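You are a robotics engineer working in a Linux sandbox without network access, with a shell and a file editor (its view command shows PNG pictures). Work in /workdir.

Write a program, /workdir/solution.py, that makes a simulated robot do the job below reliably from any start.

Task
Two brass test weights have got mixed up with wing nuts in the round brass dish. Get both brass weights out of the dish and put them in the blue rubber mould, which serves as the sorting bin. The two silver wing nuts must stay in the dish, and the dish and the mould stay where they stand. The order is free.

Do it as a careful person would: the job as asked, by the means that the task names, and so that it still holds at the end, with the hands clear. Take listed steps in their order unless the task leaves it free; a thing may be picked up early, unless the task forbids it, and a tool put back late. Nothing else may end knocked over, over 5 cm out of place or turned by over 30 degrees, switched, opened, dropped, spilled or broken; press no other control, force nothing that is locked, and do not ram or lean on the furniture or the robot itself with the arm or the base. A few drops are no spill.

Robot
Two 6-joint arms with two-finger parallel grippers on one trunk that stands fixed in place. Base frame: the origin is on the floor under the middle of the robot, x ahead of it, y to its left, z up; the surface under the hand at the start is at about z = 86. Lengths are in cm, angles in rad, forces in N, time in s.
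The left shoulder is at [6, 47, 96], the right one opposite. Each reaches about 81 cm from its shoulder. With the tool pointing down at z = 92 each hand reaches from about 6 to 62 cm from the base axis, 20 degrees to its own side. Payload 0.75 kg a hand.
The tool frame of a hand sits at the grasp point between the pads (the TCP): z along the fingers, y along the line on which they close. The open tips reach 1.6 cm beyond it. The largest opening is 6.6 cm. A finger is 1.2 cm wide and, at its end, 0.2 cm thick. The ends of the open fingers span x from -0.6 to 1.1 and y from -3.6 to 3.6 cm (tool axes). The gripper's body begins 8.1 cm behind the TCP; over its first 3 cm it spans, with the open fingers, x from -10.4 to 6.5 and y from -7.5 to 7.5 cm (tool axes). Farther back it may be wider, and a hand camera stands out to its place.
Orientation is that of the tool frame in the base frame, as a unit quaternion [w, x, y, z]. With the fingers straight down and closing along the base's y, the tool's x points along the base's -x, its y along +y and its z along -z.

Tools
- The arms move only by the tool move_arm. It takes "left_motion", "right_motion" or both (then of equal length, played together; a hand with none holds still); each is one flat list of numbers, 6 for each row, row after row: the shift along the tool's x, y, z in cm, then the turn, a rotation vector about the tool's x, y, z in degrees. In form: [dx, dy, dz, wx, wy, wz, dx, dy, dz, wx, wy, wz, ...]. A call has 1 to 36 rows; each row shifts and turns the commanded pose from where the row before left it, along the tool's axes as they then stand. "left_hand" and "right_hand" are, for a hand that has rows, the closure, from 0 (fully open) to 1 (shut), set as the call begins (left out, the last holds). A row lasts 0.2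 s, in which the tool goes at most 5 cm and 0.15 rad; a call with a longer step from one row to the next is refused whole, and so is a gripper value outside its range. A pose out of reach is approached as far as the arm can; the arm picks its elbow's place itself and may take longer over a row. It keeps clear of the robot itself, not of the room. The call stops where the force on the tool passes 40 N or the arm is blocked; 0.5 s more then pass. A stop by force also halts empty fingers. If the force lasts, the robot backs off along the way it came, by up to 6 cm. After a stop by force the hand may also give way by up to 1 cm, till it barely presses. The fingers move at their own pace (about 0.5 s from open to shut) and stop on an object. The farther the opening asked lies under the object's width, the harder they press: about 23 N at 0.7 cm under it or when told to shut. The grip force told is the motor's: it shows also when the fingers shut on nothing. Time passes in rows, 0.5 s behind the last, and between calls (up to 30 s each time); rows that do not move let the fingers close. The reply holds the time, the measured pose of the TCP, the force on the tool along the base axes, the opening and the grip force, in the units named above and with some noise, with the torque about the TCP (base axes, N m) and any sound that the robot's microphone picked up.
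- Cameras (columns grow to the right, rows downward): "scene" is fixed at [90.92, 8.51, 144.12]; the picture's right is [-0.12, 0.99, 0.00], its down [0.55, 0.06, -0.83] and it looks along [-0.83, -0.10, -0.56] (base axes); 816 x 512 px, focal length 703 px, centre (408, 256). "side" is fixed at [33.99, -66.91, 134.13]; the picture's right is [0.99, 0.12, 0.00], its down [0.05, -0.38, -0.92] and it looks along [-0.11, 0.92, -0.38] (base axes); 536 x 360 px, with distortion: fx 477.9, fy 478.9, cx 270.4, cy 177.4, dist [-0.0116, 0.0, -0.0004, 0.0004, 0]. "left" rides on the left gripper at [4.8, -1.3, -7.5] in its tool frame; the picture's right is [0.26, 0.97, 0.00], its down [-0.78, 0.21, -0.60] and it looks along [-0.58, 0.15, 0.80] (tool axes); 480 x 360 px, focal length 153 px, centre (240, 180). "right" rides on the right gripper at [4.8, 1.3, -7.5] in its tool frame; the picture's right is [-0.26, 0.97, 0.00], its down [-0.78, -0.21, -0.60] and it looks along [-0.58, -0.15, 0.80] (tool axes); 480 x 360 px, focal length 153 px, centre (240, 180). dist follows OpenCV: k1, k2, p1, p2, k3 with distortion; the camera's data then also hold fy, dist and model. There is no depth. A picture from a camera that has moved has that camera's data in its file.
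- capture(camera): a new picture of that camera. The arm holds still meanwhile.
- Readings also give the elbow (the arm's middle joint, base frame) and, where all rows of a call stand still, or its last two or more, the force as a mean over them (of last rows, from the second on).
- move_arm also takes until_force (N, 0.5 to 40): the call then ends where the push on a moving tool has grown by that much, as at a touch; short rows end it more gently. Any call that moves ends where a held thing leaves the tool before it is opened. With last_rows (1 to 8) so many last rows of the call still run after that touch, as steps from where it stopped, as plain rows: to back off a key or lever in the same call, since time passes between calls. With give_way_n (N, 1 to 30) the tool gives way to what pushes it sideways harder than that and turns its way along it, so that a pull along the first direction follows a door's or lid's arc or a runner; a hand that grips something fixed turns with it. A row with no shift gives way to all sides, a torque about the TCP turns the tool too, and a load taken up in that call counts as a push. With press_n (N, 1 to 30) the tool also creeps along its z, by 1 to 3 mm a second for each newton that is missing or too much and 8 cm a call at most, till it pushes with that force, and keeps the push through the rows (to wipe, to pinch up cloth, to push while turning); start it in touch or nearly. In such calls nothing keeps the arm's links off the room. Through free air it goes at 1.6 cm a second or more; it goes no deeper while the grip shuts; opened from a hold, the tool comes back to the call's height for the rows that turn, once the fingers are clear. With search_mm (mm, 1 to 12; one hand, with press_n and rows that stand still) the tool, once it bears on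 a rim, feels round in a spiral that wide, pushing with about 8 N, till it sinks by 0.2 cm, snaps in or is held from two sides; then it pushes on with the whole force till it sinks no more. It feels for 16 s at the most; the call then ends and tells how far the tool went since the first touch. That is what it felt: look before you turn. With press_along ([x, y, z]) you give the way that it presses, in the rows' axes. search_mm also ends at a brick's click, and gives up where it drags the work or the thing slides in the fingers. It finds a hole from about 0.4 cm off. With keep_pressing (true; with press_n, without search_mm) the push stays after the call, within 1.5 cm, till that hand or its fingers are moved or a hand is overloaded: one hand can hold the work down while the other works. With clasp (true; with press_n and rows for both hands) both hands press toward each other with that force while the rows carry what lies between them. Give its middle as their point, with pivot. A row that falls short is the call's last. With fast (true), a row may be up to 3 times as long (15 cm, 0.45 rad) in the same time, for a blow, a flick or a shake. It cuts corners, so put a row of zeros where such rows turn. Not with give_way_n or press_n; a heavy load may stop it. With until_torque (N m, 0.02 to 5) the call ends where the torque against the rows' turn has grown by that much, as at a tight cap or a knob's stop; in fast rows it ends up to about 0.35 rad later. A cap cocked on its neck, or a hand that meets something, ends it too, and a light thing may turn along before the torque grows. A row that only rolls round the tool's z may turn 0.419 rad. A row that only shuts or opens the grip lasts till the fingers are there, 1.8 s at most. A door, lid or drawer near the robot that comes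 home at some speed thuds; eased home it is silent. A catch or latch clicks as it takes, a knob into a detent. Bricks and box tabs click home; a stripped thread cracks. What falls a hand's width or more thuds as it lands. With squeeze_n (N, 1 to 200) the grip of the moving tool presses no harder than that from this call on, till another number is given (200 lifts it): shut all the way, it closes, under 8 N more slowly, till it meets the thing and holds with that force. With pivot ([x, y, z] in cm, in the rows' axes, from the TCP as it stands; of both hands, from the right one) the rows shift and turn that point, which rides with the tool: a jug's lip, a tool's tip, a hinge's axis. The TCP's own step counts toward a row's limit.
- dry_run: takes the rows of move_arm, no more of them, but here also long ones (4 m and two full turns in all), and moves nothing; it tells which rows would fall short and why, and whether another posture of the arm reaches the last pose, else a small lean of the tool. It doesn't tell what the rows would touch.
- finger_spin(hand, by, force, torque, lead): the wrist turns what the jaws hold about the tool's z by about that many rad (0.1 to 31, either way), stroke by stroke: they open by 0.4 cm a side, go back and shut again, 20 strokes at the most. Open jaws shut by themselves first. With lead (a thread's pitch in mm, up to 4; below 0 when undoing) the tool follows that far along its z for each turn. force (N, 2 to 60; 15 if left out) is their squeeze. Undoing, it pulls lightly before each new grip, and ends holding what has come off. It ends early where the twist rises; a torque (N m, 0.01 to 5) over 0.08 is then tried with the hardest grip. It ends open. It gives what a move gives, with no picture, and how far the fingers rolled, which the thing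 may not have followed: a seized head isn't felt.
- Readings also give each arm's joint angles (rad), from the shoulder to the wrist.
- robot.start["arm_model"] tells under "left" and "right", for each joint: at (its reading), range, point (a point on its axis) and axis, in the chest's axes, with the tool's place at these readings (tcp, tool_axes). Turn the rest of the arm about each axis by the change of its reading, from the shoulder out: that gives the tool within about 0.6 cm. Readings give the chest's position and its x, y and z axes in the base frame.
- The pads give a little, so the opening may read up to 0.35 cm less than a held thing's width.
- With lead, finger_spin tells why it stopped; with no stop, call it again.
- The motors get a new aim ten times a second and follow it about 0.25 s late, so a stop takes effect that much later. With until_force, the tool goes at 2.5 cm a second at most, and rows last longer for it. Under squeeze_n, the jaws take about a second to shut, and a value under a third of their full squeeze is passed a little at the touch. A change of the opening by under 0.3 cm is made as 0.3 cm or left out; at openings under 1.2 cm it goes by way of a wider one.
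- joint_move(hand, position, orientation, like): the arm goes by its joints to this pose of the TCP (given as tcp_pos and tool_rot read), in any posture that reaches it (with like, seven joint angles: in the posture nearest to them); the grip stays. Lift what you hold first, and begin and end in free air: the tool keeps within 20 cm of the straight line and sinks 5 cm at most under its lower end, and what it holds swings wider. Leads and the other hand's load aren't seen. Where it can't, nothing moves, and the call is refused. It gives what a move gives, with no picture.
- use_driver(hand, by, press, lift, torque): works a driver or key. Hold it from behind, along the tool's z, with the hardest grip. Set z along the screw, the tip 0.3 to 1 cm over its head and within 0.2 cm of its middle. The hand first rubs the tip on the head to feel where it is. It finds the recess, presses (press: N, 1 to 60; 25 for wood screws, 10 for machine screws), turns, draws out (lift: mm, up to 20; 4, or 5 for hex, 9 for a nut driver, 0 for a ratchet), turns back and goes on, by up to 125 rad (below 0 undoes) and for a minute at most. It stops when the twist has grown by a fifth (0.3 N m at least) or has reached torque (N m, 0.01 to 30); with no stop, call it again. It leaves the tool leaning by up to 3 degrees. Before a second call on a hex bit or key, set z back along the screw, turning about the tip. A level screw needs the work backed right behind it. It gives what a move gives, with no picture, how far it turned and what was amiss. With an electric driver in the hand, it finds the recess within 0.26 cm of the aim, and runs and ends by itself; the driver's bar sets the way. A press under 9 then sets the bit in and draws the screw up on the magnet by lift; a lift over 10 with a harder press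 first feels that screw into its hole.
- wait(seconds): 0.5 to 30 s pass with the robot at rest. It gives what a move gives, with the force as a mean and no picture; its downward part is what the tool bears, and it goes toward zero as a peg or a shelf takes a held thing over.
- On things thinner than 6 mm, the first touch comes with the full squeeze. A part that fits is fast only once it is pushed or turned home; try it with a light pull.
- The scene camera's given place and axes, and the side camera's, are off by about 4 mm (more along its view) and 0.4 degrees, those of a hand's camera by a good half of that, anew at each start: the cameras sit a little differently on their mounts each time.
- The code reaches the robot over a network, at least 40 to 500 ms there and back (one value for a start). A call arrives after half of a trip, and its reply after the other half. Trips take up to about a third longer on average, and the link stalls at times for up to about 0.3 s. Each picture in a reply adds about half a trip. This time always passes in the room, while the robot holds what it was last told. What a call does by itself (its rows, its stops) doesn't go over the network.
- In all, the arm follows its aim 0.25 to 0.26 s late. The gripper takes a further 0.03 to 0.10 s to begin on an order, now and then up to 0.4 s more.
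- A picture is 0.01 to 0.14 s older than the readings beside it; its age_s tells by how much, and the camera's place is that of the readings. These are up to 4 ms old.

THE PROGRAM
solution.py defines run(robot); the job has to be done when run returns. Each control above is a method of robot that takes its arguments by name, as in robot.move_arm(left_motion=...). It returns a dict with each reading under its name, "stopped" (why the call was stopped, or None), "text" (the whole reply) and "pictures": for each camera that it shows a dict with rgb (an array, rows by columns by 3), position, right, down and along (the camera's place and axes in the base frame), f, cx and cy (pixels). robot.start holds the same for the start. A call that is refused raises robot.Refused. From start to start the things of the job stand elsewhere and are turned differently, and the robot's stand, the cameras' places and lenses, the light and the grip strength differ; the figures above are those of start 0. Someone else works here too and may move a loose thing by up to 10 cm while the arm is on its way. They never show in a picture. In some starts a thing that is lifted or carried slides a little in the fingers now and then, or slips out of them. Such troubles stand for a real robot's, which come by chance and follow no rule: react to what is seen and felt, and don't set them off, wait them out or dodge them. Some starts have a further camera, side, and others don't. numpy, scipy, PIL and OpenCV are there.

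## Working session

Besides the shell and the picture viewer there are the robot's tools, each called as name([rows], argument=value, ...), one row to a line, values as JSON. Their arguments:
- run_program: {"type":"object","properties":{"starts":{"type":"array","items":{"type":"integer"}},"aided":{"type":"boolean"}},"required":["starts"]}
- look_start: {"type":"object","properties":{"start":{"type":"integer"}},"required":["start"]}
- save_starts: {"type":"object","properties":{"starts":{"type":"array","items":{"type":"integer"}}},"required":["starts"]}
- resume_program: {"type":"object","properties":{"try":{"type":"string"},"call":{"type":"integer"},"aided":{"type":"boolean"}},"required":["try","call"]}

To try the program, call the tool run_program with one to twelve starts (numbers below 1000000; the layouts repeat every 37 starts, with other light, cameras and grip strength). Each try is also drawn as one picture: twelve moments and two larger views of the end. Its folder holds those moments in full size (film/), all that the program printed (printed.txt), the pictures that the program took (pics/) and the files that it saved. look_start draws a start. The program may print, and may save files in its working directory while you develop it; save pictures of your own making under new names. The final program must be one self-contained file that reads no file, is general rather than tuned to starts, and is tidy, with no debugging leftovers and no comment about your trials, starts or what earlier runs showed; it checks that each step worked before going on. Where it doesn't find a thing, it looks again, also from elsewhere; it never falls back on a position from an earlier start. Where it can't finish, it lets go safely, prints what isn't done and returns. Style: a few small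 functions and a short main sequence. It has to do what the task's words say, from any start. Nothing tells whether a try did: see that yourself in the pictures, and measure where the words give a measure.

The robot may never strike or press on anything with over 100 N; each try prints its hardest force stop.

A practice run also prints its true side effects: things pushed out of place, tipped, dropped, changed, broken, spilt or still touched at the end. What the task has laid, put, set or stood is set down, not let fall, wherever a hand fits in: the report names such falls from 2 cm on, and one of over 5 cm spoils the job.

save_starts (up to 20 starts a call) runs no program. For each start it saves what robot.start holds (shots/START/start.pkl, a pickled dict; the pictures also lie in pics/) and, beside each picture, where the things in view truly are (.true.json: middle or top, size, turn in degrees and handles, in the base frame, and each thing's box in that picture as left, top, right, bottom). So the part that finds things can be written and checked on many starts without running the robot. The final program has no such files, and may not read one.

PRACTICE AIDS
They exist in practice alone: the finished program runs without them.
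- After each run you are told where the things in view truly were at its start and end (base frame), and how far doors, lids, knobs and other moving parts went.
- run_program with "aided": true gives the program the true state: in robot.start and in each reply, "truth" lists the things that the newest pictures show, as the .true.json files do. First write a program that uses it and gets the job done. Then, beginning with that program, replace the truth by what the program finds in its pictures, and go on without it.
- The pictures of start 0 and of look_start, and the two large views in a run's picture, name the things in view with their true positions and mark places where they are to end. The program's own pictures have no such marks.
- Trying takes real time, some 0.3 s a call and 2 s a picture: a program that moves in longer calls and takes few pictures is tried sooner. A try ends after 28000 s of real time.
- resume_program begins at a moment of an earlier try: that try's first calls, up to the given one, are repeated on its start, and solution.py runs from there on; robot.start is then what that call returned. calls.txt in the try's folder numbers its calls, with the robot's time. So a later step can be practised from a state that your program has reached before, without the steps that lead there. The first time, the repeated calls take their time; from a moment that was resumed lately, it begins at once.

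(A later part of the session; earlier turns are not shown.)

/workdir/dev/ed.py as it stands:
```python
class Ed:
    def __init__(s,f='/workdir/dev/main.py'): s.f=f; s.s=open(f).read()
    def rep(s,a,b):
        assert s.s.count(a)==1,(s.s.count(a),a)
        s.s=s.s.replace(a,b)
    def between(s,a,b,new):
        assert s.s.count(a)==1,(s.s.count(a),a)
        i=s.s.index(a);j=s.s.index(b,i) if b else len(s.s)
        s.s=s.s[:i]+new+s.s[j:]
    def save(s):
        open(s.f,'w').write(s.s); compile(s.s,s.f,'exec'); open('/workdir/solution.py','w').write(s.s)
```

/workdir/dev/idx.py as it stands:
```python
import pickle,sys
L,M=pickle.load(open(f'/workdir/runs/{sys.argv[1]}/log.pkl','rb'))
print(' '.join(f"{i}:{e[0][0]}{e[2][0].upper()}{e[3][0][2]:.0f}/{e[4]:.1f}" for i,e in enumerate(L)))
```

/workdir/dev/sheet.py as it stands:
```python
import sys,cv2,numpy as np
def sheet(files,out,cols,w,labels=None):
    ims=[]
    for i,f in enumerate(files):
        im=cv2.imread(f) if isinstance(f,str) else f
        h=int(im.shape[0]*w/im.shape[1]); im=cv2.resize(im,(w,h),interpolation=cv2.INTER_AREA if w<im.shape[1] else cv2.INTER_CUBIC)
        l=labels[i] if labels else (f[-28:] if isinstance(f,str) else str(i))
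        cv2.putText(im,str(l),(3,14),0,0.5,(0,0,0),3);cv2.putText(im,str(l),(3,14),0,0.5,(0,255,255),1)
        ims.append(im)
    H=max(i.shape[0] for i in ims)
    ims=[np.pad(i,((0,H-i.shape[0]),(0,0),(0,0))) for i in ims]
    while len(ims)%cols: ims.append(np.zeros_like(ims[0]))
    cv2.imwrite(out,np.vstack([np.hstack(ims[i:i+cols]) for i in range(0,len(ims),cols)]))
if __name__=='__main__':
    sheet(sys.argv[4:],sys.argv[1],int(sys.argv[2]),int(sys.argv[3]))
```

run_program(starts=[32], aided=true)

```text
start 32: the program ran to its end; ended at 100 s after 53 calls; force stops 0; side effects: none; picture: runs/025_start32/film.png
truly, at the start (base frame, cm): middle test weight middle [63.3, -5.1, 88.0], turned 5.0 degrees; soap mould middle [49.9, 10.9, 88.5], turned -43.0 degrees; large test weight middle [58.7, -9.5, 88.2], turned 5.0 degrees; vice crank middle [32.4, -56.1, 94.3], turned to 0.0 degrees (shut 0.0, open 360.0); bench vice jaw middle [43.7, -55.1, 94.3], slid to 0.0 (shut 0.0, open 5.6); mounting block middle [47.4, -78.8, 87.5], turned 19.0 degrees; diesel generator fuel cock middle [26.7, -79.1, 82.0], turned to -0.0 degrees (shut 0.0, open 90.0); diesel injector middle [41.7, 29.1, 92.5], turned 5.0 degrees; diesel generator tank lid middle [13.4, -91.5, 94.7], turned to -0.0 degrees (shut 0.0, open 100.0); diesel injector middle [41.3, 33.1, 92.5], turned 5.0 degrees; mounting block middle [55.4, -78.1, 87.5], turned 12.0 degrees; diesel injector middle [40.9, 37.1, 92.5], turned 5.0 degrees; injector rack middle [41.1, 35.1, 88.0], turned 5.0 degrees; diesel injector middle [40.6, 41.0, 92.5], turned 5.0 degrees; wing nut middle [58.3, -5.0, 87.2], turned 5.0 degrees; diesel generator ignition switch middle [17.1, -65.5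, 69.5], turned to 0.0 degrees (shut 0.0, open 70.0)
truly, at the end (base frame, cm): middle test weight middle [62.6, -5.7, 88.0], turned 13.0 degrees; soap mould middle [49.9, 10.9, 88.5], turned -43.0 degrees; large test weight middle [58.6, -10.7, 88.2], turned 13.0 degrees; diesel injector middle [41.3, 33.1, 92.5], turned 5.0 degrees; diesel injector middle [40.9, 37.1, 92.5], turned 5.0 degrees; diesel injector middle [41.7, 29.1, 92.5], turned 5.0 degrees; diesel injector middle [40.6, 41.0, 92.5], turned 5.0 degrees; injector rack middle [41.1, 35.1, 88.0], turned 5.0 degrees; vice crank middle [32.4, -56.1, 94.3], turned to 0.0 degrees (shut 0.0, open 360.0); workshop rag middle [45.3, -31.5, 86.1], its own corners [[39.0, -41.4, 86.1], [53.6, -39.5, 86.1], [51.4, -22.0, 86.1], [36.8, -23.9, 86.2]], 100% lying open; bench vice jaw middle [43.7, -55.1, 94.3], slid to 0.0 (shut 0.0, open 5.6); rusty pipe nipple middle [38.3, 54.7, 87.3], turned 95.0 degrees; rusty coach bolt middle [37.3, 60.3, 86.9], turned 95.0 degrees; rusty hinge strap middle [37.2, 66.9, 86.4], turned 95.0 degrees; blow booth door middle [66.4, -32.1, 97.7], turned to 0.0 degrees (shut 0.0, open 105.0); injector tester pump lever middle [68.0, 29.5, 109.9], turned to -0.0 degrees (shut 0.0, open 40.0)
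truly, parts that move: vice crank turns from 0 (shut) to 360 (open) degrees: 0 at the start, 0 to 0 on the way, 0 at the end; bench vice jaw slides from 0 (shut) to 56 (open) mm: 0 at the start, 0 to 0 on the way, 0 at the end; diesel generator fuel cock turns from 0 (shut) to 90 (open) degrees: -0 at the start, -0 to -0 on the way, -0 at the end; diesel generator tank lid turns from 0 (shut) to 100 (open) degrees: -0 at the start, -0 to -0 on the way, -0 at the end; diesel generator ignition switch turns from 0 (shut) to 70 (open) degrees: 0 at the start, 0 to 0 on the way, 0 at the end; blow booth door turns from 0 (shut) to 105 (open) degrees: 0 at the start, 0 to 0 on the way, 0 at the end; injector tester pump lever turns from 0 (shut) to 40 (open) degrees: -0 at the start, -0 to -0 on the way, -0 at the end; battery charger switch turns from 0 (shut) to 70 (open) degrees: -0 at the start, -0 to -0 on the way, -0 at the end
flip True [ 0.82  0.1   1.61  0.05  0.95 -0.14]
flip True [ 0.78 -0.07  2.2   2.56  0.27 -2.65]
parked [ 0.66 -0.41  1.94  0.01  1.64 -0.01] [ 23.92 -32.8  107.12]
home [('brass dish', [61.0, -7.3, 88.9], 5.0)]
asked [-0.6  -3.96  0.  ]
away [('brass dish', [60.0, -11.7, 88.9], 10.0)]
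back [('brass dish', [60.6, -8.2, 88.9], 13.0)]
Not seen in the mould: the small and the large weight.
```

```bash
cd /workdir/dev; grep -c joint_move ../runs/02[45]_*/calls.txt; python3 - <<'E'
from ed import Ed
e=Ed()
e.rep('home + rim - 1.0 * way','home + rim - 0.8 * way')
e.save()
E
```

```text
../runs/024_start13/calls.txt:0
../runs/024_start3/calls.txt:0
../runs/024_start32/calls.txt:0
../runs/025_start32/calls.txt:1
```

run_program(starts=[69,50,106,81,84,143])

```text
start 69: the program ran to its end; ended at 150 s after 78 calls; force stops 0; side effects: none; picture: runs/026_start69/film.png
truly, at the start (base frame, cm): middle test weight middle [63.3, -5.1, 88.0], turned 5.0 degrees; soap mould middle [49.9, 10.9, 88.5], turned -43.0 degrees; large test weight middle [58.7, -9.5, 88.2], turned 5.0 degrees; vice crank middle [32.4, -56.1, 94.3], turned to 0.0 degrees (shut 0.0, open 360.0); bench vice jaw middle [43.7, -55.1, 94.3], slid to 0.0 (shut 0.0, open 5.6); mounting block middle [47.4, -78.8, 87.5], turned 19.0 degrees; diesel generator fuel cock middle [26.7, -79.1, 82.0], turned to -0.0 degrees (shut 0.0, open 90.0); diesel generator tank lid middle [13.4, -91.5, 94.7], turned to -0.0 degrees (shut 0.0, open 100.0); diesel injector middle [41.7, 29.1, 92.5], turned 5.0 degrees; mounting block middle [55.4, -78.1, 87.5], turned 12.0 degrees; diesel injector middle [41.3, 33.1, 92.5], turned 5.0 degrees; diesel injector middle [40.9, 37.1, 92.5], turned 5.0 degrees; injector rack middle [41.1, 35.1, 88.0], turned 5.0 degrees; diesel generator ignition switch middle [17.1, -65.5, 69.5], turned to 0.0 degrees (shut 0.0, open 70.0); brass union middle [64.6, -91.3, 90.2], turned 5.0 degrees; pillar drill switch middle [68.5, -62.9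, 131.0], turned to 0.0 degrees (shut 0.0, open 70.0)
truly, at the end (base frame, cm): middle test weight middle [51.9, 10.0, 88.1], turned 18.0 degrees; soap mould middle [49.9, 10.9, 88.5], turned -43.0 degrees; large test weight middle [48.9, 12.6, 88.3], turned 23.0 degrees; diesel injector middle [41.3, 33.1, 92.5], turned 5.0 degrees; diesel injector middle [40.9, 37.1, 92.5], turned 5.0 degrees; diesel injector middle [41.7, 29.1, 92.5], turned 5.0 degrees; injector rack middle [41.1, 35.1, 88.0], turned 5.0 degrees; vice crank middle [32.4, -56.1, 94.3], turned to 0.0 degrees (shut 0.0, open 360.0); workshop rag middle [45.3, -31.5, 86.1], its own corners [[39.0, -41.4, 86.1], [53.6, -39.5, 86.1], [51.4, -22.0, 86.1], [36.8, -23.9, 86.2]], 100% lying open; bench vice jaw middle [43.7, -55.1, 94.3], slid to 0.0 (shut 0.0, open 5.6); rusty pipe nipple middle [38.3, 54.7, 87.3], turned 95.0 degrees; rusty coach bolt middle [37.3, 60.3, 86.9], turned 95.0 degrees; rusty hinge strap middle [37.2, 66.9, 86.4], turned 95.0 degrees; blow booth door middle [66.4, -32.1, 97.7], turned to 0.0 degrees (shut 0.0, open 105.0); injector tester pump lever middle [68.0, 29.5, 109.9], turned to -0.0 degrees (shut 0.0, open 40.0)
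truly, parts that move: vice crank turns from 0 (shut) to 360 (open) degrees: 0 at the start, 0 to 0 on the way, 0 at the end; bench vice jaw slides from 0 (shut) to 56 (open) mm: 0 at the start, 0 to 0 on the way, 0 at the end; diesel generator fuel cock turns from 0 (shut) to 90 (open) degrees: -0 at the start, -0 to -0 on the way, -0 at the end; diesel generator tank lid turns from 0 (shut) to 100 (open) degrees: -0 at the start, -0 to -0 on the way, -0 at the end; diesel generator ignition switch turns from 0 (shut) to 70 (open) degrees: 0 at the start, 0 to 0 on the way, 0 at the end; pillar drill switch turns from 0 (shut) to 70 (open) degrees: 0 at the start, 0 to 0 on the way, 0 at the end; blow booth door turns from 0 (shut) to 105 (open) degrees: 0 at the start, 0 to 0 on the way, 0 at the end; injector tester pump lever turns from 0 (shut) to 40 (open) degrees: -0 at the start, -0 to -0 on the way, -0 at the end
Both weights are in the mould.

start 50: the program ran to its end; ended at 252 s after 142 calls; force stops 0; side effects: wing nuts tipped; wing nuts was pushed out of place; picture: runs/026_start50/film.png
truly, at the start (base frame, cm): middle test weight middle [62.5, -15.7, 88.0], turned -6.0 degrees; soap mould middle [47.4, 0.6, 88.5], turned 61.0 degrees; large test weight middle [57.1, -19.2, 88.2], turned -6.0 degrees; diesel injector middle [50.3, 21.6, 92.5], turned -6.0 degrees; diesel injector middle [50.7, 25.6, 92.5], turned -6.0 degrees; workshop rag middle [42.7, -38.6, 86.1], its own corners [[34.6, -47.2, 86.1], [49.3, -48.0, 86.1], [50.5, -30.3, 86.1], [35.8, -29.5, 86.2]], 100% lying open; wing nut middle [57.6, -14.7, 87.2], turned -6.0 degrees; diesel injector middle [51.1, 29.6, 92.5], turned -6.0 degrees; brass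 dish middle [59.8, -17.5, 88.9], turned -6.0 degrees; injector rack middle [50.9, 27.6, 88.0], turned -6.0 degrees; diesel injector middle [51.5, 33.6, 92.5], turned -6.0 degrees; wing nut middle [62.0, -20.2, 87.2], turned -6.0 degrees; blow booth door middle [63.3, -43.1, 97.7], turned to 0.0 degrees (shut 0.0, open 105.0)
truly, at the end (base frame, cm): middle test weight middle [47.5, 0.3, 87.6], turned 143.0 degrees; soap mould middle [47.4, 0.6, 88.5], turned 61.0 degrees; large test weight middle [45.0, -2.6, 88.3], turned 4.0 degrees; workshop rag middle [42.7, -38.6, 86.1], its own corners [[34.6, -47.2, 86.1], [49.3, -48.0, 86.1], [50.5, -30.3, 86.1], [35.8, -29.5, 86.2]], 100% lying open; vice crank middle [25.4, -60.3, 94.3], turned to 0.0 degrees (shut 0.0, open 360.0); diesel injector middle [51.1, 29.6, 92.5], turned -6.0 degrees; diesel injector middle [51.5, 33.6, 92.5], turned -6.0 degrees; diesel injector middle [50.7, 25.6, 92.5], turned -6.0 degrees; diesel injector middle [50.3, 21.6, 92.5], turned -6.0 degrees; injector rack middle [50.9, 27.6, 88.0], turned -6.0 degrees; bench vice jaw middle [36.7, -61.4, 94.3], slid to 0.0 (shut 0.0, open 5.6); rusty pipe nipple middle [51.8, 47.4, 87.3], turned 84.0 degrees; rusty coach bolt middle [51.8, 53.2, 86.9], turned 85.0 degrees; wing nut middle [55.7, -15.5, 87.2], turned -155.0 degrees; blow booth door middle [63.3, -43.1, 97.7], turned to 0.0 degrees (shut 0.0, open 105.0); brass dish middle [59.8, -17.4, 88.9], turned -5.0 degrees
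truly, parts that move: blow booth door turns from 0 (shut) to 105 (open) degrees: 0 at the start, 0 to 0 on the way, 0 at the end; vice crank turns from 0 (shut) to 360 (open) degrees: 0 at the start, 0 to 0 on the way, 0 at the end; bench vice jaw slides from 0 (shut) to 56 (open) mm: 0 at the start, 0 to 0 on the way, 0 at the end; battery charger switch turns from 0 (shut) to 70 (open) degrees: -0 at the start, -0 to -0 on the way, -0 at the end; blow booth air valve turns from 0 (shut) to 90 (open) degrees: 0 at the start, 0 to 0 on the way, 0 at the end; injector tester pump lever turns from 0 (shut) to 40 (open) degrees: -0 at the start, -0 to -0 on the way, -0 at the end
Looking again: the grip missed the weight.
Looking again: the weight slipped out.
Both weights are in the mould.
Not seen lying in the dish as before: a wing nut.

start 106: the program ran to its end; ended at 151 s after 81 calls; force stops 0; side effects: none; picture: runs/026_start106/film.png
truly, at the start (base frame, cm): middle test weight middle [63.3, -5.1, 88.0], turned 5.0 degrees; soap mould middle [49.9, 10.9, 88.5], turned -43.0 degrees; large test weight middle [58.7, -9.5, 88.2], turned 5.0 degrees; vice crank middle [32.4, -56.1, 94.3], turned to 0.0 degrees (shut 0.0, open 360.0); bench vice jaw middle [43.7, -55.1, 94.3], slid to 0.0 (shut 0.0, open 5.6); mounting block middle [47.4, -78.8, 87.5], turned 19.0 degrees; diesel generator fuel cock middle [26.7, -79.1, 82.0], turned to -0.0 degrees (shut 0.0, open 90.0); diesel injector middle [41.7, 29.1, 92.5], turned 5.0 degrees; diesel generator tank lid middle [13.4, -91.5, 94.7], turned to -0.0 degrees (shut 0.0, open 100.0); diesel injector middle [41.3, 33.1, 92.5], turned 5.0 degrees; mounting block middle [55.4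, -78.1, 87.5], turned 12.0 degrees; diesel injector middle [40.9, 37.1, 92.5], turned 5.0 degrees; injector rack middle [41.1, 35.1, 88.0], turned 5.0 degrees; diesel injector middle [40.6, 41.0, 92.5], turned 5.0 degrees; wing nut middle [58.3, -5.0, 87.2], turned 5.0 degrees; diesel generator ignition switch middle [17.1, -65.5, 69.5], turned to 0.0 degrees (shut 0.0, open 70.0)
truly, at the end (base frame, cm): middle test weight middle [52.6, 10.0, 88.1], turned 19.0 degrees; soap mould middle [49.9, 10.9, 88.5], turned -43.0 degrees; large test weight middle [49.2, 12.1, 88.3], turned 18.0 degrees; diesel injector middle [41.3, 33.1, 92.5], turned 5.0 degrees; diesel injector middle [40.9, 37.1, 92.5], turned 5.0 degrees; diesel injector middle [41.7, 29.1, 92.5], turned 5.0 degrees; diesel injector middle [40.6, 41.0, 92.5], turned 5.0 degrees; injector rack middle [41.1, 35.1, 88.0], turned 5.0 degrees; vice crank middle [32.4, -56.1, 94.3], turned to 0.0 degrees (shut 0.0, open 360.0); workshop rag middle [45.3, -31.5, 86.1], its own corners [[39.0, -41.4, 86.1], [53.6, -39.5, 86.1], [51.4, -22.0, 86.1], [36.8, -23.9, 86.2]], 100% lying open; bench vice jaw middle [43.7, -55.1, 94.3], slid to 0.0 (shut 0.0, open 5.6); rusty pipe nipple middle [38.3, 54.7, 87.3], turned 95.0 degrees; rusty coach bolt middle [37.3, 60.3, 86.9], turned 95.0 degrees; rusty hinge strap middle [37.2, 66.9, 86.4], turned 95.0 degrees; blow booth door middle [66.4, -32.1, 97.7], turned to 0.0 degrees (shut 0.0, open 105.0); injector tester pump lever middle [68.0, 29.5, 109.9], turned to -0.0 degrees (shut 0.0, open 40.0)
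truly, parts that move: vice crank turns from 0 (shut) to 360 (open) degrees: 0 at the start, 0 to 0 on the way, 0 at the end; bench vice jaw slides from 0 (shut) to 56 (open) mm: 0 at the start, 0 to 0 on the way, 0 at the end; diesel generator fuel cock turns from 0 (shut) to 90 (open) degrees: -0 at the start, -0 to -0 on the way, -0 at the end; diesel generator tank lid turns from 0 (shut) to 100 (open) degrees: -0 at the start, -0 to -0 on the way, -0 at the end; diesel generator ignition switch turns from 0 (shut) to 70 (open) degrees: 0 at the start, 0 to 0 on the way, 0 at the end; blow booth door turns from 0 (shut) to 105 (open) degrees: 0 at the start, 0 to 0 on the way, 0 at the end; injector tester pump lever turns from 0 (shut) to 40 (open) degrees: -0 at the start, -0 to -0 on the way, -0 at the end; battery charger switch turns from 0 (shut) to 70 (open) degrees: -0 at the start, -0 to -0 on the way, -0 at the end
Both weights are in the mould.

start 81: the program ran to its end; ended at 128 s after 68 calls; force stops 0; side effects: none; picture: runs/026_start81/film.png
truly, at the start (base frame, cm): middle test weight middle [66.1, -18.5, 88.0], turned -2.0 degrees; soap mould middle [62.3, -0.3, 88.5], turned -169.0 degrees; large test weight middle [61.0, -22.3, 88.2], turned -2.0 degrees; diesel injector middle [49.1, 18.2, 92.5], turned -2.0 degrees; diesel injector middle [49.2, 22.2, 92.5], turned -2.0 degrees; diesel injector middle [49.4, 26.2, 92.5], turned -2.0 degrees; injector rack middle [49.3, 24.2, 88.0], turned -2.0 degrees; workshop rag middle [44.7, -42.3, 86.1], its own corners [[37.1, -51.3, 86.1], [51.8, -51.3, 86.1], [52.0, -33.7, 86.1], [37.3, -33.7, 86.2]], 100% lying open; diesel injector middle [49.6, 30.2, 92.5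], turned -2.0 degrees; wing nut middle [61.2, -17.8, 87.2], turned -2.0 degrees; brass dish middle [63.5, -20.4, 88.9], turned -2.0 degrees; wing nut middle [65.9, -23.0, 87.2], turned -2.0 degrees
truly, at the end (base frame, cm): middle test weight middle [62.9, 1.1, 88.1], turned 17.0 degrees; soap mould middle [62.3, -0.3, 88.5], turned -169.0 degrees; large test weight middle [59.7, -1.0, 88.3], turned -3.0 degrees; diesel injector middle [49.6, 30.2, 92.5], turned -2.0 degrees; diesel injector middle [49.4, 26.2, 92.5], turned -2.0 degrees; diesel injector middle [49.2, 22.2, 92.5], turned -2.0 degrees; workshop rag middle [44.7, -42.3, 86.1], its own corners [[37.1, -51.3, 86.1], [51.8, -51.3, 86.1], [52.0, -33.7, 86.1], [37.3, -33.7, 86.2]], 100% lying open; diesel injector middle [49.1, 18.2, 92.5], turned -2.0 degrees; injector rack middle [49.3, 24.2, 88.0], turned -2.0 degrees; rusty pipe nipple middle [49.2, 44.0, 87.3], turned 88.0 degrees; vice crank middle [28.6, -65.0, 94.3], turned to 0.0 degrees (shut 0.0, open 360.0); rusty coach bolt middle [48.9, 49.8, 86.9], turned 88.0 degrees; bench vice jaw middle [40.0, -65.5, 94.3], slid to 0.0 (shut 0.0, open 5.6); rusty hinge strap middle [49.7, 56.2, 86.4], turned 88.0 degrees; blow booth door middle [65.5, -45.7, 97.7], turned to 0.0 degrees (shut 0.0, open 105.0)
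truly, parts that move: vice crank turns from 0 (shut) to 360 (open) degrees: 0 at the start, 0 to 0 on the way, 0 at the end; bench vice jaw slides from 0 (shut) to 56 (open) mm: 0 at the start, 0 to 0 on the way, 0 at the end; blow booth door turns from 0 (shut) to 105 (open) degrees: 0 at the start, 0 to 0 on the way, 0 at the end; battery charger switch turns from 0 (shut) to 70 (open) degrees: -0 at the start, -0 to -0 on the way, -0 at the end; injector tester pump lever turns from 0 (shut) to 40 (open) degrees: -0 at the start, -0 to -0 on the way, -0 at the end; pressure pipe union turns from 0 (shut) to 85 (open) degrees: 85 at the start, 85 to 85 on the way, 85 at the end; gauge valve turns from 0 (shut) to 90 (open) degrees: 0 at the start, 0 to 0 on the way, 0 at the end
Both weights are in the mould.

start 84: the program ran to its end; ended at 211 s after 122 calls; force stops 2, the hardest at 40 N; side effects: none; picture: runs/026_start84/film.png
truly, at the start (base frame, cm): middle test weight middle [64.2, -5.1, 88.0], turned 5.0 degrees; soap mould middle [53.9, 6.6, 88.5], turned 172.0 degrees; large test weight middle [59.6, -9.6, 88.2], turned 5.0 degrees; diesel injector middle [42.2, 29.0, 92.5], turned 5.0 degrees; diesel injector middle [41.8, 33.0, 92.5], turned 5.0 degrees; diesel injector middle [41.4, 37.0, 92.5], turned 5.0 degrees; workshop rag middle [46.0, -31.6, 86.1], its own corners [[39.7, -41.6, 86.1], [54.3, -39.6, 86.1], [52.1, -22.0, 86.1], [37.5, -24.0, 86.2]], 100% lying open; injector rack middle [41.6, 35.0, 88.0], turned 5.0 degrees; diesel injector middle [41.1, 40.9, 92.5], turned 5.0 degrees; wing nut middle [59.2, -5.1, 87.2], turned 5.0 degrees; brass dish middle [61.9, -7.3, 88.9], turned 5.0 degrees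; wing nut middle [64.6, -9.6, 87.2], turned 5.0 degrees
truly, at the end (base frame, cm): middle test weight middle [52.3, 7.9, 88.1], turned 14.0 degrees; soap mould middle [53.9, 6.6, 88.5], turned 172.0 degrees; large test weight middle [50.5, 5.6, 88.3], turned 11.0 degrees; diesel injector middle [41.8, 33.0, 92.5], turned 5.0 degrees; diesel injector middle [41.4, 37.0, 92.5], turned 5.0 degrees; diesel injector middle [42.2, 29.0, 92.5], turned 5.0 degrees; diesel injector middle [41.1, 40.9, 92.5], turned 5.0 degrees; vice crank middle [33.1, -56.2, 94.3], turned to 0.0 degrees (shut 0.0, open 360.0); injector rack middle [41.6, 35.0, 88.0], turned 5.0 degrees; workshop rag middle [46.0, -31.6, 86.1], its own corners [[39.7, -41.6, 86.1], [54.3, -39.6, 86.1], [52.1, -22.0, 86.1], [37.5, -24.0, 86.2]], 100% lying open; bench vice jaw middle [44.4, -55.2, 94.3], slid to 0.0 (shut 0.0, open 5.6); rusty pipe nipple middle [38.8, 54.6, 87.3], turned 95.0 degrees; rusty coach bolt middle [37.7, 60.2, 86.9], turned 95.0 degrees; rusty hinge strap middle [37.7, 66.7, 86.4], turned 95.0 degrees; blow booth door middle [67.1, -32.1, 97.7], turned to 0.0 degrees (shut 0.0, open 105.0)
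truly, parts that move: vice crank turns from 0 (shut) to 360 (open) degrees: 0 at the start, 0 to 0 on the way, 0 at the end; bench vice jaw slides from 0 (shut) to 56 (open) mm: 0 at the start, 0 to 0 on the way, 0 at the end; blow booth door turns from 0 (shut) to 105 (open) degrees: 0 at the start, 0 to 0 on the way, 0 at the end; battery charger switch turns from 0 (shut) to 70 (open) degrees: -0 at the start, -0 to -0 on the way, -0 at the end; injector tester pump lever turns from 0 (shut) to 40 (open) degrees: -0 at the start, -0 to -0 on the way, -0 at the end; pressure pipe union turns from 0 (shut) to 85 (open) degrees: 85 at the start, 85 to 85 on the way, 85 at the end
Looking again: the grip missed the weight.
Looking again: the weight slipped out.
Both weights are in the mould.

start 143: the program ran to its end; ended at 131 s after 78 calls; force stops 0; side effects: none; picture: runs/026_start143/film.png
truly, at the start (base frame, cm): middle test weight middle [63.3, -5.1, 88.0], turned 5.0 degrees; soap mould middle [49.9, 10.9, 88.5], turned -43.0 degrees; large test weight middle [58.7, -9.5, 88.2], turned 5.0 degrees; vice crank middle [32.4, -56.1, 94.3], turned to 0.0 degrees (shut 0.0, open 360.0); bench vice jaw middle [43.7, -55.1, 94.3], slid to 0.0 (shut 0.0, open 5.6); mounting block middle [47.4, -78.8, 87.5], turned 19.0 degrees; diesel generator fuel cock middle [26.7, -79.1, 82.0], turned to -0.0 degrees (shut 0.0, open 90.0); diesel generator tank lid middle [13.4, -91.5, 94.7], turned to -0.0 degrees (shut 0.0, open 100.0); diesel injector middle [41.7, 29.1, 92.5], turned 5.0 degrees; mounting block middle [55.4, -78.1, 87.5], turned 12.0 degrees; diesel injector middle [41.3, 33.1, 92.5], turned 5.0 degrees; diesel injector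 middle [40.9, 37.1, 92.5], turned 5.0 degrees; injector rack middle [41.1, 35.1, 88.0], turned 5.0 degrees; diesel injector middle [40.6, 41.0, 92.5], turned 5.0 degrees; diesel generator ignition switch middle [17.1, -65.5, 69.5], turned to 0.0 degrees (shut 0.0, open 70.0); brass union middle [64.6, -91.3, 90.2], turned 5.0 degrees
truly, at the end (base frame, cm): middle test weight middle [50.2, 12.5, 88.1], turned 32.0 degrees; soap mould middle [49.9, 10.9, 88.5], turned -43.0 degrees; large test weight middle [52.1, 9.4, 88.3], turned 12.0 degrees; diesel injector middle [41.3, 33.1, 92.5], turned 5.0 degrees; diesel injector middle [40.9, 37.1, 92.5], turned 5.0 degrees; diesel injector middle [41.7, 29.1, 92.5], turned 5.0 degrees; diesel injector middle [40.6, 41.0, 92.5], turned 5.0 degrees; injector rack middle [41.1, 35.1, 88.0], turned 5.0 degrees; vice crank middle [32.4, -56.1, 94.3], turned to 0.0 degrees (shut 0.0, open 360.0); workshop rag middle [45.3, -31.5, 86.1], its own corners [[39.0, -41.4, 86.1], [53.6, -39.5, 86.1], [51.4, -21.9, 86.1], [36.8, -23.9, 86.2]], 100% lying open; bench vice jaw middle [43.7, -55.1, 94.3], slid to 0.0 (shut 0.0, open 5.6); rusty pipe nipple middle [38.3, 54.7, 87.3], turned 95.0 degrees; rusty coach bolt middle [37.3, 60.3, 86.9], turned 95.0 degrees; rusty hinge strap middle [37.2, 66.9, 86.4], turned 95.0 degrees; blow booth door middle [66.4, -32.1, 97.7], turned to 0.0 degrees (shut 0.0, open 105.0); injector tester pump lever middle [68.0, 29.5, 109.9], turned to -0.0 degrees (shut 0.0, open 40.0)
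truly, parts that move: vice crank turns from 0 (shut) to 360 (open) degrees: 0 at the start, 0 to 0 on the way, 0 at the end; bench vice jaw slides from 0 (shut) to 56 (open) mm: 0 at the start, 0 to 0 on the way, 0 at the end; diesel generator fuel cock turns from 0 (shut) to 90 (open) degrees: -0 at the start, -0 to -0 on the way, -0 at the end; diesel generator tank lid turns from 0 (shut) to 100 (open) degrees: -0 at the start, -0 to -0 on the way, -0 at the end; diesel generator ignition switch turns from 0 (shut) to 70 (open) degrees: 0 at the start, 0 to 0 on the way, 0 at the end; blow booth door turns from 0 (shut) to 105 (open) degrees: 0 at the start, 0 to 0 on the way, 0 at the end; injector tester pump lever turns from 0 (shut) to 40 (open) degrees: -0 at the start, -0 to -0 on the way, -0 at the end; battery charger switch turns from 0 (shut) to 70 (open) degrees: -0 at the start, -0 to -0 on the way, -0 at the end
Both weights are in the mould.
```

```bash
cd /workdir; grep -v "      mould\|hold\|handover" runs/026_start50/dbg.txt | cut -c1-170 | head -150; python3 dev/idx.py 026_start50
```

```text
      dish [ 59.69 -16.22] level 0.38 [0.5 0.1] score 1.01
  inspect dish [ 59.69 -16.22  86.4 ] right 0.0 missing ['large', 'small']
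      dish [ 60.17 -17.34] level -0.30 [ 1.1 -1.8] score 1.03
      found [0.63, 0.63] one nut [ 57.81 -14.83  87.25] [-1.    0.06  0.  ]
      found [0.48] other nut [ 56.21 -17.85  87.24] [ 1.   -0.02 -0.  ]
      found [1.03, 0.39, 0.81, 0.43] large [ 57.43 -19.27  87.67] [-0.01 -0.    1.  ]
      found [0.81, 0.43] small [ 62.87 -15.51  87.49] [-0. -0.  1.]
TRIP large [ 57.43 -19.27  87.67] [-0.01 -0.    1.  ]
    trip right to None cost 8.1: [-6. 14.  0.] [ 1.63 -1.    0.42] gap 0.74 tall 0.0 stretch 56.6 bend 1.19 pos [ 57.57 -19.21  91.21] -> [ 1. 17.] [ 1.2   0.3  -1.86 -3.
    ROUTE right None [643.0, 8.1]
      err [-0.03  0.07 -0.43]
    at +6.5: [ 57.54 -19.14  97.28] stretch 57.16 t 20.1
      dish [ 60.13 -17.43] level -0.36 [ 1.2 -2.1] score 1.08
      found [0.75, 0.75] one nut [ 57.75 -14.94  87.25] [-1.    0.04  0.  ]
      found [0.45] other nut [ 56.1  -17.94  87.24] [-1.  0.  0.]
      track large by [ 0.01  0.02 -0.1 ] axis [-0.01 -0.01  1.  ] score 1.04
    trip right to None cost 8.2: [-6. 14.  1.] [ 1.7 -1.   0.4] gap 0.69 tall 0.0 stretch 56.7 bend 1.20 pos [ 57.52 -19.28  91.1 ] -> [ 9. 16.] [ 1.2   0.31 -1.9  -3.51]
      err [-0.07 -0.12  0.16]
    at +3.0: [ 57.45 -19.4   94.26] stretch 57.41 t 23.5
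      dish [ 59.96 -17.36] level -0.41 [ 1.7 -1.6] score 1.02
      track large by [ 0.09 -0.04 -0.1 ] axis [-0.02 -0.02  1.  ] score 1.07
      err [0.13 0.   0.25]
    at +1.0: [ 57.57 -19.25  92.26] stretch 57.10 t 25.4
      dish [ 59.83 -17.72] level -0.42 [-0.1 -1.6] score 1.00
      track large by [0.08 0.15 0.09] axis [-0.02 -0.01  1.  ] score 0.90
      err [-0.04  0.13 -0.78]
      err [-0.06 -0.08 -0.41]
      err [-0.01 -0.13  0.01]
    at +0.0: [ 57.38 -19.59  91.1 ] stretch 56.15 t 29.3
      dish [ 59.81 -17.68] level -0.51 [ 0.8 -1.9] score 0.89
      track large by [ 0.04  0.04 -0.13] axis [-0.02 -0.02  1.  ] score 0.75
    miss [-0.03 -0.21  0.04]
    gripped 0.0 span 0.92 held [0.9  0.16 3.47] [-0.22 -0.   -0.98]
SETBACK the grip missed the weight
      err [-0.02  0.07  0.03]
    at +6.5: [ 57.52 -19.46  98.04] stretch 57.46 t 35.4
      dish [ 59.69 -16.21] level 0.39 [0.5 0.1] score 1.01
  inspect dish [ 59.69 -16.21  86.4 ] right -0.9 missing ['large', 'small']
      dish [ 59.77 -17.62] level -0.08 [ 1.4 -1.3] score 0.99
      found [0.64, 0.64] one nut [ 61.96 -20.26  87.25] [-1.  0. -0.]
      found [0.47] other nut [ 57.49 -14.97  87.25] [-1. -0.  0.]
      found [0.76, 0.38, 0.87, 0.45] small [ 62.54 -15.81  87.49] [-0.  0.  1.]
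      found [0.76, 0.39] large [ 57.22 -19.43  87.67] [-0. -0.  1.]
TRIP small [ 62.54 -15.81  87.49] [-0.  0.  1.]
    trip right to None cost 6.0: [-11.  29.  -2.] [1.64 1.2  0.41] gap 1.76 tall 0.0 stretch 56.9 bend 0.92 pos [ 62.37 -15.88  90.74] -> [-43.  26.] [ 1.03  1.29  0.29 -
    ROUTE right None [750.6, 6.0]
      err [ 0.14 -0.07  0.18]
    at +6.5: [ 62.27 -16.01  95.66] stretch 57.61 t 62.3
      dish [ 60.19 -17.78] level -0.05 [ 1.3 -1.6] score 1.08
      found [0.76, 0.76] one nut [ 62.32 -20.5   87.25] [-1.    0.09 -0.  ]
      found [0.45] other nut [ 57.81 -15.2   87.24] [ 1.   -0.07 -0.  ]
      track small by [-0.25 -0.04  0.09] axis [-0.01 -0.    1.  ] score 0.96
    trip right to None cost 6.0: [-15.  28.  -2.] [1.67 1.19 0.43] gap 1.85 tall 0.0 stretch 57.0 bend 0.92 pos [ 62.54 -16.08  90.83] -> [-43.  26.] [ 1.06  1.27  0.25 -
      err [-0.14  0.13 -0.19]
    at +3.0: [ 62.2  -15.97  91.91] stretch 57.41 t 65.7
      dish [ 59.92 -17.85] level -0.17 [ 1.1 -0.9] score 1.07
      track small by [ 0.15  0.01 -0.11] axis [-0.01 -0.01  1.  ] score 0.89
      err [-0.06  0.11 -0.04]
    at +1.0: [ 62.16 -16.06  89.96] stretch 56.67 t 67.6
      dish [ 59.93 -17.86] level -0.11 [ 1.2 -1.1] score 1.00
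      track small by [ 0.04 -0.02 -0.01] axis [-0.01 -0.01  1.  ] score 1.12
      err [-0.13  0.09  0.02]
    at +0.0: [ 62.13 -16.1   89.01] stretch 56.34 t 69.3
      track small by [-0.1  -0.05  0.07] axis [-0.02 -0.01  1.  ] score 1.04
    miss [-0.04  0.13 -0.05]
    gripped 2.09 span 2.21 held [ 0.37 -0.14  1.48] [-0.46 -0.   -0.89]
    STOP 57.19574573211905 stopped in row 8 (right hand): the held thing left the tool; the commanded pose is now the measured one [-17.7, -11.2, -5.9] 74.1
SETBACK the weight slipped out
      dish [ 59.62 -16.23] level 0.40 [0.4 0.1] score 1.02
  inspect dish [ 59.62 -16.23  86.4 ] right -0.9 missing ['large', 'small']
      dish [ 59.75 -17.68] level -0.09 [ 1.1 -1.3] score 0.97
      found [0.63, 0.63] one nut [ 57.36 -15.17  87.25] [-0.97  0.26  0.  ]
      found [0.6] other nut [ 61.95 -20.32  87.25] [-1.    0.01 -0.  ]
      found [0.76, 0.51, 0.53, 0.75] large [ 57.22 -19.49  87.67] [-0.  0.  1.]
      found [0.4, 0.75] small [ 60.07 -15.06  87.5 ] [-0.71  0.7  -0.  ]
TRIP large [ 57.22 -19.49  87.67] [-0.  0.  1.]
    trip right to None cost 9.1: [22. 16. -0.] [ 1.7  -1.    0.41] gap 0.73 tall 0.0 stretch 55.8 bend 1.16 pos [ 57.28 -19.42  91.21] -> [ 9. 17.] [ 1.2   0.31 -1.89 -3.
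    ROUTE right None [639.4, 9.1]
      err [ 0.11 -0.   -0.1 ]
    at +6.5: [ 57.39 -19.42  97.61] stretch 57.30 t 102.8
      dish [ 60.08 -17.36] level -0.43 [ 0.8 -1.8] score 1.01
      found [0.89, 0.89] one nut [ 57.41 -15.1   87.25] [-0.96  0.29 -0.  ]
      found [0.65] other nut [ 62.33 -20.13  87.25] [-1.    0.07 -0.  ]
      track large by [-0.14 -0.12 -0.11] axis [-0.01 -0.    1.  ] score 0.92
    trip right to None cost 9.6: [20. 14.  1.] [ 1.6  -1.    0.42] gap 0.67 tall 0.0 stretch 56.6 bend 1.20 pos [ 57.5  -19.19  91.1 ] -> [ 8. 16.] [ 1.19  0.35 -1.8  -3.
      err [ 0.03 -0.01  0.35]
    at +3.0: [ 57.53 -19.2   94.44] stretch 57.47 t 106.3
      dish [ 59.92 -17.75] level -0.36 [-1.  -1.3] score 1.12
      track large by [0.07 0.13 0.1 ] axis [-0.01  0.    1.  ] score 0.94
      err [ 0.21  0.05 -0.16]
    at +1.0: [ 57.61 -19.4   92.04] stretch 56.36 t 108.2
      dish [ 59.85 -17.41] level -0.38 [ 0.7 -0.4] score 1.10
      track large by [ 0.   -0.2  -0.11] axis [-0.01 -0.01  1.  ] score 0.81
      err [ 0.07  0.09 -0.04]
    at +0.0: [ 57.41 -19.22  91.05] stretch 55.92 t 109.9
      dish [ 59.81 -17.63] level -0.51 [ 0.  -1.6] score 1.10
      track large by [ 0.07  0.18 -0.13] axis [-0.01 -0.01  1.  ] score 0.72
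    miss [ 0.05  0.13 -0.04]
    gripped 0.86 span 0.92 held [1.16 0.04 3.32] [-0.24 -0.02 -0.97]
      err [-0.03 -0.05 -0.09]
    at +6.5: [ 57.22 -19.21  97.34] stretch 57.33 t 114.4
    set down right at None cost 0.8: [ 8. 16.] [ 1.2   0.32 -2.14 -3.38] gap 0.72 tall 0.0 stretch 56.8 bend 1.18 pos [45.2  -1.99 91.64]
      err [ 0.07  0.03 -0.04]
    at +6.5: [45.27 -1.96 98.1 ] stretch 57.44 t 119.2
      track large by [ 0.03  0.1  -0.14] axis [-0.03 -0.09  1.  ] score 1.11
    set down right at None cost 0.8: [ 3. 14.] [ 1.2   0.32 -2.19 -3.37] gap 0.72 tall 0.0 stretch 56.6 bend 1.24 pos [45.52 -3.05 91.8 ]
      err [0.06 0.07 0.04]
    at +3.0: [45.58 -2.98 94.84] stretch 57.49 t 121.8
      track large by [-0.07 -0.07  0.24] axis [ 0.03 -0.03  1.  ] score 1.06
    set down right at None cost 0.8: [ 7. 14.] [ 1.2   0.32 -2.1  -3.43] gap 0.72 tall 0.0 stretch 56.6 bend 1.24 pos [45.59 -2.87 91.56]
      err [-0.11 -0.13 -0.23]
    at +1.0: [45.48 -3.   92.33] stretch 56.79 t 124.0
      track large by [0.22 0.27 0.02] axis [-0.06 -0.15  0.99] score 0.83
      err [ 0.05 -0.05  0.08]
    at +0.0: [45.5  -2.85 91.76] stretch 56.52 t 125.7
      track large by [-0.    0.02  0.29] axis [-0.15 -0.21  0.96] score 0.80
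    release at [45.46 -2.83 88.67] [-0.15 -0.21  0.96] fall 0.61
      err [ 0.01 -0.01  0.23]
    at +6.5: [45.45 -2.75 98.43] stretch 57.13 t 130.5
  inspect mould [47.46  0.49 86.5 ] right 0.0 missing []
      found [0.96, 0.49] large [45.15 -3.06 87.79] [-0.  0.  1.]
TRIP small [ 60.12 -15.01  87.5 ] [-0.71  0.7  -0.  ]
    trip right to None cost 15.4: [107.   6. -19.] [1.53 0.81 0.17] gap 0.26 tall 0.0 stretch 58.2 bend 1.21 pos [ 59.89 -15.28  88.54] -> [-39.  19.] [ 0.87  1.22  1.   
    trip right to [ 40. -11.  86.] cost 6.2: [106.  -5. -15.] [1.7  0.9  0.14] gap 0.34 tall 0.0 stretch 58.2 bend 1.22 pos [ 59.74 -15.    88.44] -> [-4. -5.] [ 1.2   0.
    trip left to None cost 11.2: [-78.  21.  26.] [1.17 0.81 0.8 ] gap 0.22 tall 0.0 stretch 58.3 bend 0.95 pos [ 38.97 -11.15  88.24] -> [14. 22.] [1.2  0.32 0.54 0.99] 
    trip right to None cost 9.6: [-95.  -6.  -0.] [1.62 1.   0.41] gap 0.74 tall 0.0 stretch 50.5 bend 1.22 pos [ 40.23 -11.55  87.95] -> [-54.  29.] [ 1.17  1.27  0.77 -
    ROUTE right None [651.8, 15.4, 21.8]
      err [-0.    0.14 -0.08]
    at +6.5: [ 58.45 -16.7   94.6 ] stretch 57.39 t 149.1
      dish [ 59.83 -17.75] level -0.32 [-0.9 -0.2] score 1.13
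      found [0.83, 0.83] one nut [ 62.13 -20.38  87.25] [-1.    0.03 -0.  ]
      track small by [-0.07 -0.03  0.09] axis [-0.69  0.73  0.02] score 0.80
    trip right to None cost 15.0: [104.   7. -19.] [1.65 0.82 0.12] gap 0.30 tall 0.0 stretch 58.1 bend 1.21 pos [ 59.88 -15.45  88.61] -> [-39.  19.] [ 0.92  1.23  1.   
      err [ 0.07  0.06 -0.02]
    at +3.0: [ 59.26 -16.07  91.43] stretch 57.43 t 152.0
      dish [ 59.91 -17.75] level -0.38 [-0.7 -0.6] score 1.13
      track small by [-0.01 -0.   -0.11] axis [-0.68  0.74  0.03] score 0.80
      err [0.02 0.2  0.17]
    at +1.0: [ 59.74 -15.48  89.62] stretch 57.61 t 154.1
      dish [ 59.97 -17.71] level -0.38 [-0.5 -0.8] score 1.15
      track small by [-0.01 -0.    0.  ] axis [-0.67  0.74  0.05] score 0.79
      err [ 0.04  0.01 -0.09]
    at +0.0: [ 60.04 -15.41  88.41] stretch 58.40 t 155.8
      dish [ 59.96 -17.7 ] level -0.39 [-0.6 -0.7] score 1.08
      track small by [ 0.03  0.13 -0.11] axis [-0.65  0.76  0.05] score 0.84
    miss [ 0.02 -0.13  0.01]
    gripped 2.09 span 2.36 held [-0.05 -0.07  1.12] [-0.99 -0.08  0.09]
      err [ 0.   -0.24 -0.33]
    at +6.5: [ 58.58 -17.06  94.2 ] stretch 57.34 t 160.3
    set down right at None cost 8.3: [ 8. 17.] [0.6  1.06 0.46 0.15] gap 0.32 tall 0.0 stretch 58.2 bend 1.22 pos [47.24 -0.4  89.88]
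0:dR99/6.6 1:dR97/2.6 2:dR94/2.6 3:dR92/2.6 4:dR91/2.6 5:dR100/6.6 6:dR96/3.8 7:dR92/3.8 8:dR90/3.8 9:dR89/3.8 10:dR99/6.5 11:dR97/2.7 12:dR95/2.7 13:dR92/2.7 14:dR91/2.7 15:mR98/0.9 16:mR95/0.9 17:mR93/0.9 18:mR99/6.6 19:dR94/3.8 20:dR91/3.8 21:dR90/3.8 22:dR88/3.8 23:mR96/2.1 24:mR93/2.1 25:mR91/2.1 26:mR99/6.6 27:dR98/6.6 28:dR99/6.6 29:dR99/6.6 30:dR99/6.6 31:dR99/6.6 32:dR99/6.6 33:dR99/6.6 34:dR99/6.6 35:dR99/6.6
```

```bash
cd /workdir; for r in 026_start84 023_start52; do echo == $r; grep -B22 "the grip missed" runs/$r/dbg.txt | cut -c1-170; done
```

```text
== 026_start84
    ROUTE right None [88.1, 12.4, 99.9, 18.7]
      err [-0.23  0.24  0.13]
    at +6.5: [59.19 -9.23 97.89] stretch 57.43 t 30.2
      dish [61.99 -7.2 ] level -0.74 [-2.8  0.1] score 1.11
      found [0.86, 0.86] one nut [59.22 -4.98 87.25] [1.   0.03 0.  ]
      found [0.64] other nut [64.38 -9.59 87.25] [-1.    0.03  0.  ]
      track large by [-0.09 -0.08  0.07] axis [-0.01 -0.    1.  ] score 0.98
    trip right to None cost 13.3: [ 1. 26.  1.] [ 1.56 -1.    0.44] gap 0.45 tall 0.0 stretch 57.5 bend 1.04 pos [59.39 -9.53 91.3 ] -> [ 6. 38.] [ 1.19  0.63 -2.96  0.1 
      err [-0.09  0.21  0.17]
    at +3.0: [59.3  -9.32 94.47] stretch 57.49 t 33.0
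      dish [61.92 -7.32] level -0.82 [-3.3 -0.2] score 1.06
      track large by [ 0.12  0.14 -0.11] axis [-0.01 -0.    1.  ] score 0.84
      err [-0.    0.27 -0.11]
    at +1.0: [59.44 -9.23 92.08] stretch 57.53 t 34.6
      dish [61.88 -7.36] level -0.89 [-3.  -0.4] score 1.01
      hidden
      err [ 0.02 -0.01  0.19]
    at +0.0: [59.42 -9.55 91.38] stretch 57.59 t 35.6
      dish [61.81 -7.39] level -0.92 [-2.8 -0.3] score 0.99
      hidden
    miss [0.1  0.02 0.16]
    gripped 0.0 span 0.92 held [1.66 0.02 3.32] [-0.44  0.01 -0.9 ]
SETBACK the grip missed the weight
== 023_start52
      dish [55.38 -8.73] level -0.98 [-3.  -2.2] score 1.03
      found [0.91, 0.91] one nut [52.77 -6.4  87.25] [-1.   -0.01 -0.  ]
      found [0.6] other nut [ 57.84 -11.22  87.25] [ 1.   -0.04  0.  ]
      track large by [ 0.05  0.06 -0.1 ] axis [-0.   -0.01  1.  ] score 1.09
    trip right to None cost 12.4: [-23.  19.  -1.] [ 1.42 -1.    0.45] gap 0.53 tall 0.0 stretch 55.3 pos [ 52.96 -10.84  91.14] -> [ 7. 30.] [ 1.2   0.27 -0.85 -2.92] ga
      err [ 0.31 -0.29  0.44]
      err [ 0.12 -0.06  0.12]
    at +3.0: [ 53.08 -10.9   94.27] stretch 56.22 t 36.7
      dish [55.15 -9.02] level -0.71 [-5.  -1.7] score 1.05
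      track large by [0.04 0.14 0.08] axis [-0.01 -0.    1.  ] score 0.90
      err [ 0.08 -0.18 -0.14]
    at +1.0: [ 52.84 -11.17  92.09] stretch 54.73 t 38.5
      dish [55.19 -9.  ] level -0.91 [-4.1 -2.3] score 0.98
      track large by [-0.05 -0.02 -0.1 ] axis [-0.01 -0.    1.  ] score 0.86
      err [ 0.11 -0.08  0.29]
      err [-0.08 -0.17 -0.22]
      err [ 0.1  -0.02 -0.16]
    at +0.0: [ 52.86 -11.    90.96] stretch 54.84 t 41.8
      dish [55.15 -8.94] level -0.90 [-3.9 -2.5] score 0.96
      track large by [ 0.16  0.02 -0.1 ] axis [-0.01 -0.    1.  ] score 0.83
    miss [-0.01 -0.08 -0.05]
    gripped 0.0 span 0.92 held [1.2  0.07 3.3 ] [-0.32  0.   -0.95]
SETBACK the grip missed the weight
```

```bash
cd /workdir; cat dev/crop.py; python3 dev/idx.py 026_start84; python3 dev/idx.py 023_start52; python3 dev/crop.py 3 026_start50:4,14 026_start84:4 023_start52:4 026_start50:15,17
```

```text
# crops of logged looks round their vessel
import sys,pickle,numpy as np,cv2
sys.path.insert(0,'/workdir/dev')
from main import *
from sheet import sheet
def logview(d):
    v=View({'rgb':d['rgb'],'f':d['f'],'cx':d['centre'].real+.5,'cy':d['centre'].imag+.5,'position':d['eye'],'right':d['axes'][0],'down':d['axes'][1],'along':d['axes'][2]})
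    v.pivot,v.level=d['pivot'],d['level'];return v
_c={}
def load(run):
    if run not in _c: _c[run]=pickle.load(open(f'/workdir/runs/{run}/log.pkl','rb'))[0]
    return _c[run]
def entry(run,i):
    e=load(run)[i];v=logview(e[1]);ves=Dish(e[5][0]) if e[0]=='dish' else Mould(e[5][1])
    pos,rot=e[3]
    for f in finger_points(e[4],FINGER[:,0]): v=v.without(v.cover(pos+f@rot.T),3)
    return v,ves,e
def crop(v,pts,size=420,outl=(),pad=6):
    px=v.project(pts);x0,x1,y0,y1=px.real.min()-pad,px.real.max()+pad,px.imag.min()-pad,px.imag.max()+pad
    x0,y0=max(x0,0),max(y0,0);x1,y1=min(x1,v.rgb.shape[1]),min(y1,v.rgb.shape[0])
    s=max(x1-x0,y1-y0);k=size/s
    M=np.array([[k,0,-k*x0],[0,k,-k*y0]])
    im=cv2.warpAffine(v.rgb[:,:,::-1].copy(),M,(size,size),flags=cv2.INTER_CUBIC)
    for o,col in outl:
        p,n,l=v.trace(o)
        for q,w in zip(p.ravel(),l.ravel()):
            if w>0: cv2.circle(im,(int(k*(q.real-x0)),int(k*(q.imag-y0))),1,col,-1)
    return im
def wout(w,v,col=(0,0,255)): return w.outline(np.r_[w.middle,w.axis][None],v.eye),col
if __name__=='__main__':
    ims=[];L=[]
    for a in sys.argv[2:]:
        run,idx=a.split(':')
        for i in map(int,idx.split(',')):
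            v,ves,e=entry(run,i);ims.append(crop(v,ves.hull()));L.append(f'{run} {i}')
    sheet(ims,'/workdir/dev/a.png',int(sys.argv[1]),420,L)
0:dR98/6.6 1:dR98/2.3 2:dR94/2.3 3:dR92/2.3 4:dR91/2.3 5:dR99/6.6 6:dR97/2.6 7:dR94/2.6 8:dR92/2.6 9:dR91/2.6 10:dR100/6.6 11:dR96/2.6 12:dR94/2.6 13:dR92/2.6 14:dR91/2.6 15:mR98/0.9 16:mR94/0.9 17:mR92/0.9 18:mR100/6.5 19:dR97/2.1 20:dR94/2.1 21:dR92/2.1 22:dR91/2.1 23:mR100/0.9 24:mR96/0.9 25:mR94/0.9 26:mR100/6.6 27:dR98/6.6
0:dR98/6.6 1:dR97/2.4 2:dR95/2.4 3:dR92/2.4 4:dR91/2.4 5:dR99/6.6 6:dR95/3.7 7:dR92/3.7 8:dR90/3.7 9:dR89/3.7 10:mR97/2.0 11:mR94/2.0 12:mR91/2.0 13:mR100/6.5 14:dR98/2.2 15:dR94/2.2 16:dR92/2.2 17:dR91/2.2 18:mR97/0.9 19:mR95/0.9 20:mR93/0.9 21:mR100/6.6 22:dR99/6.6
```

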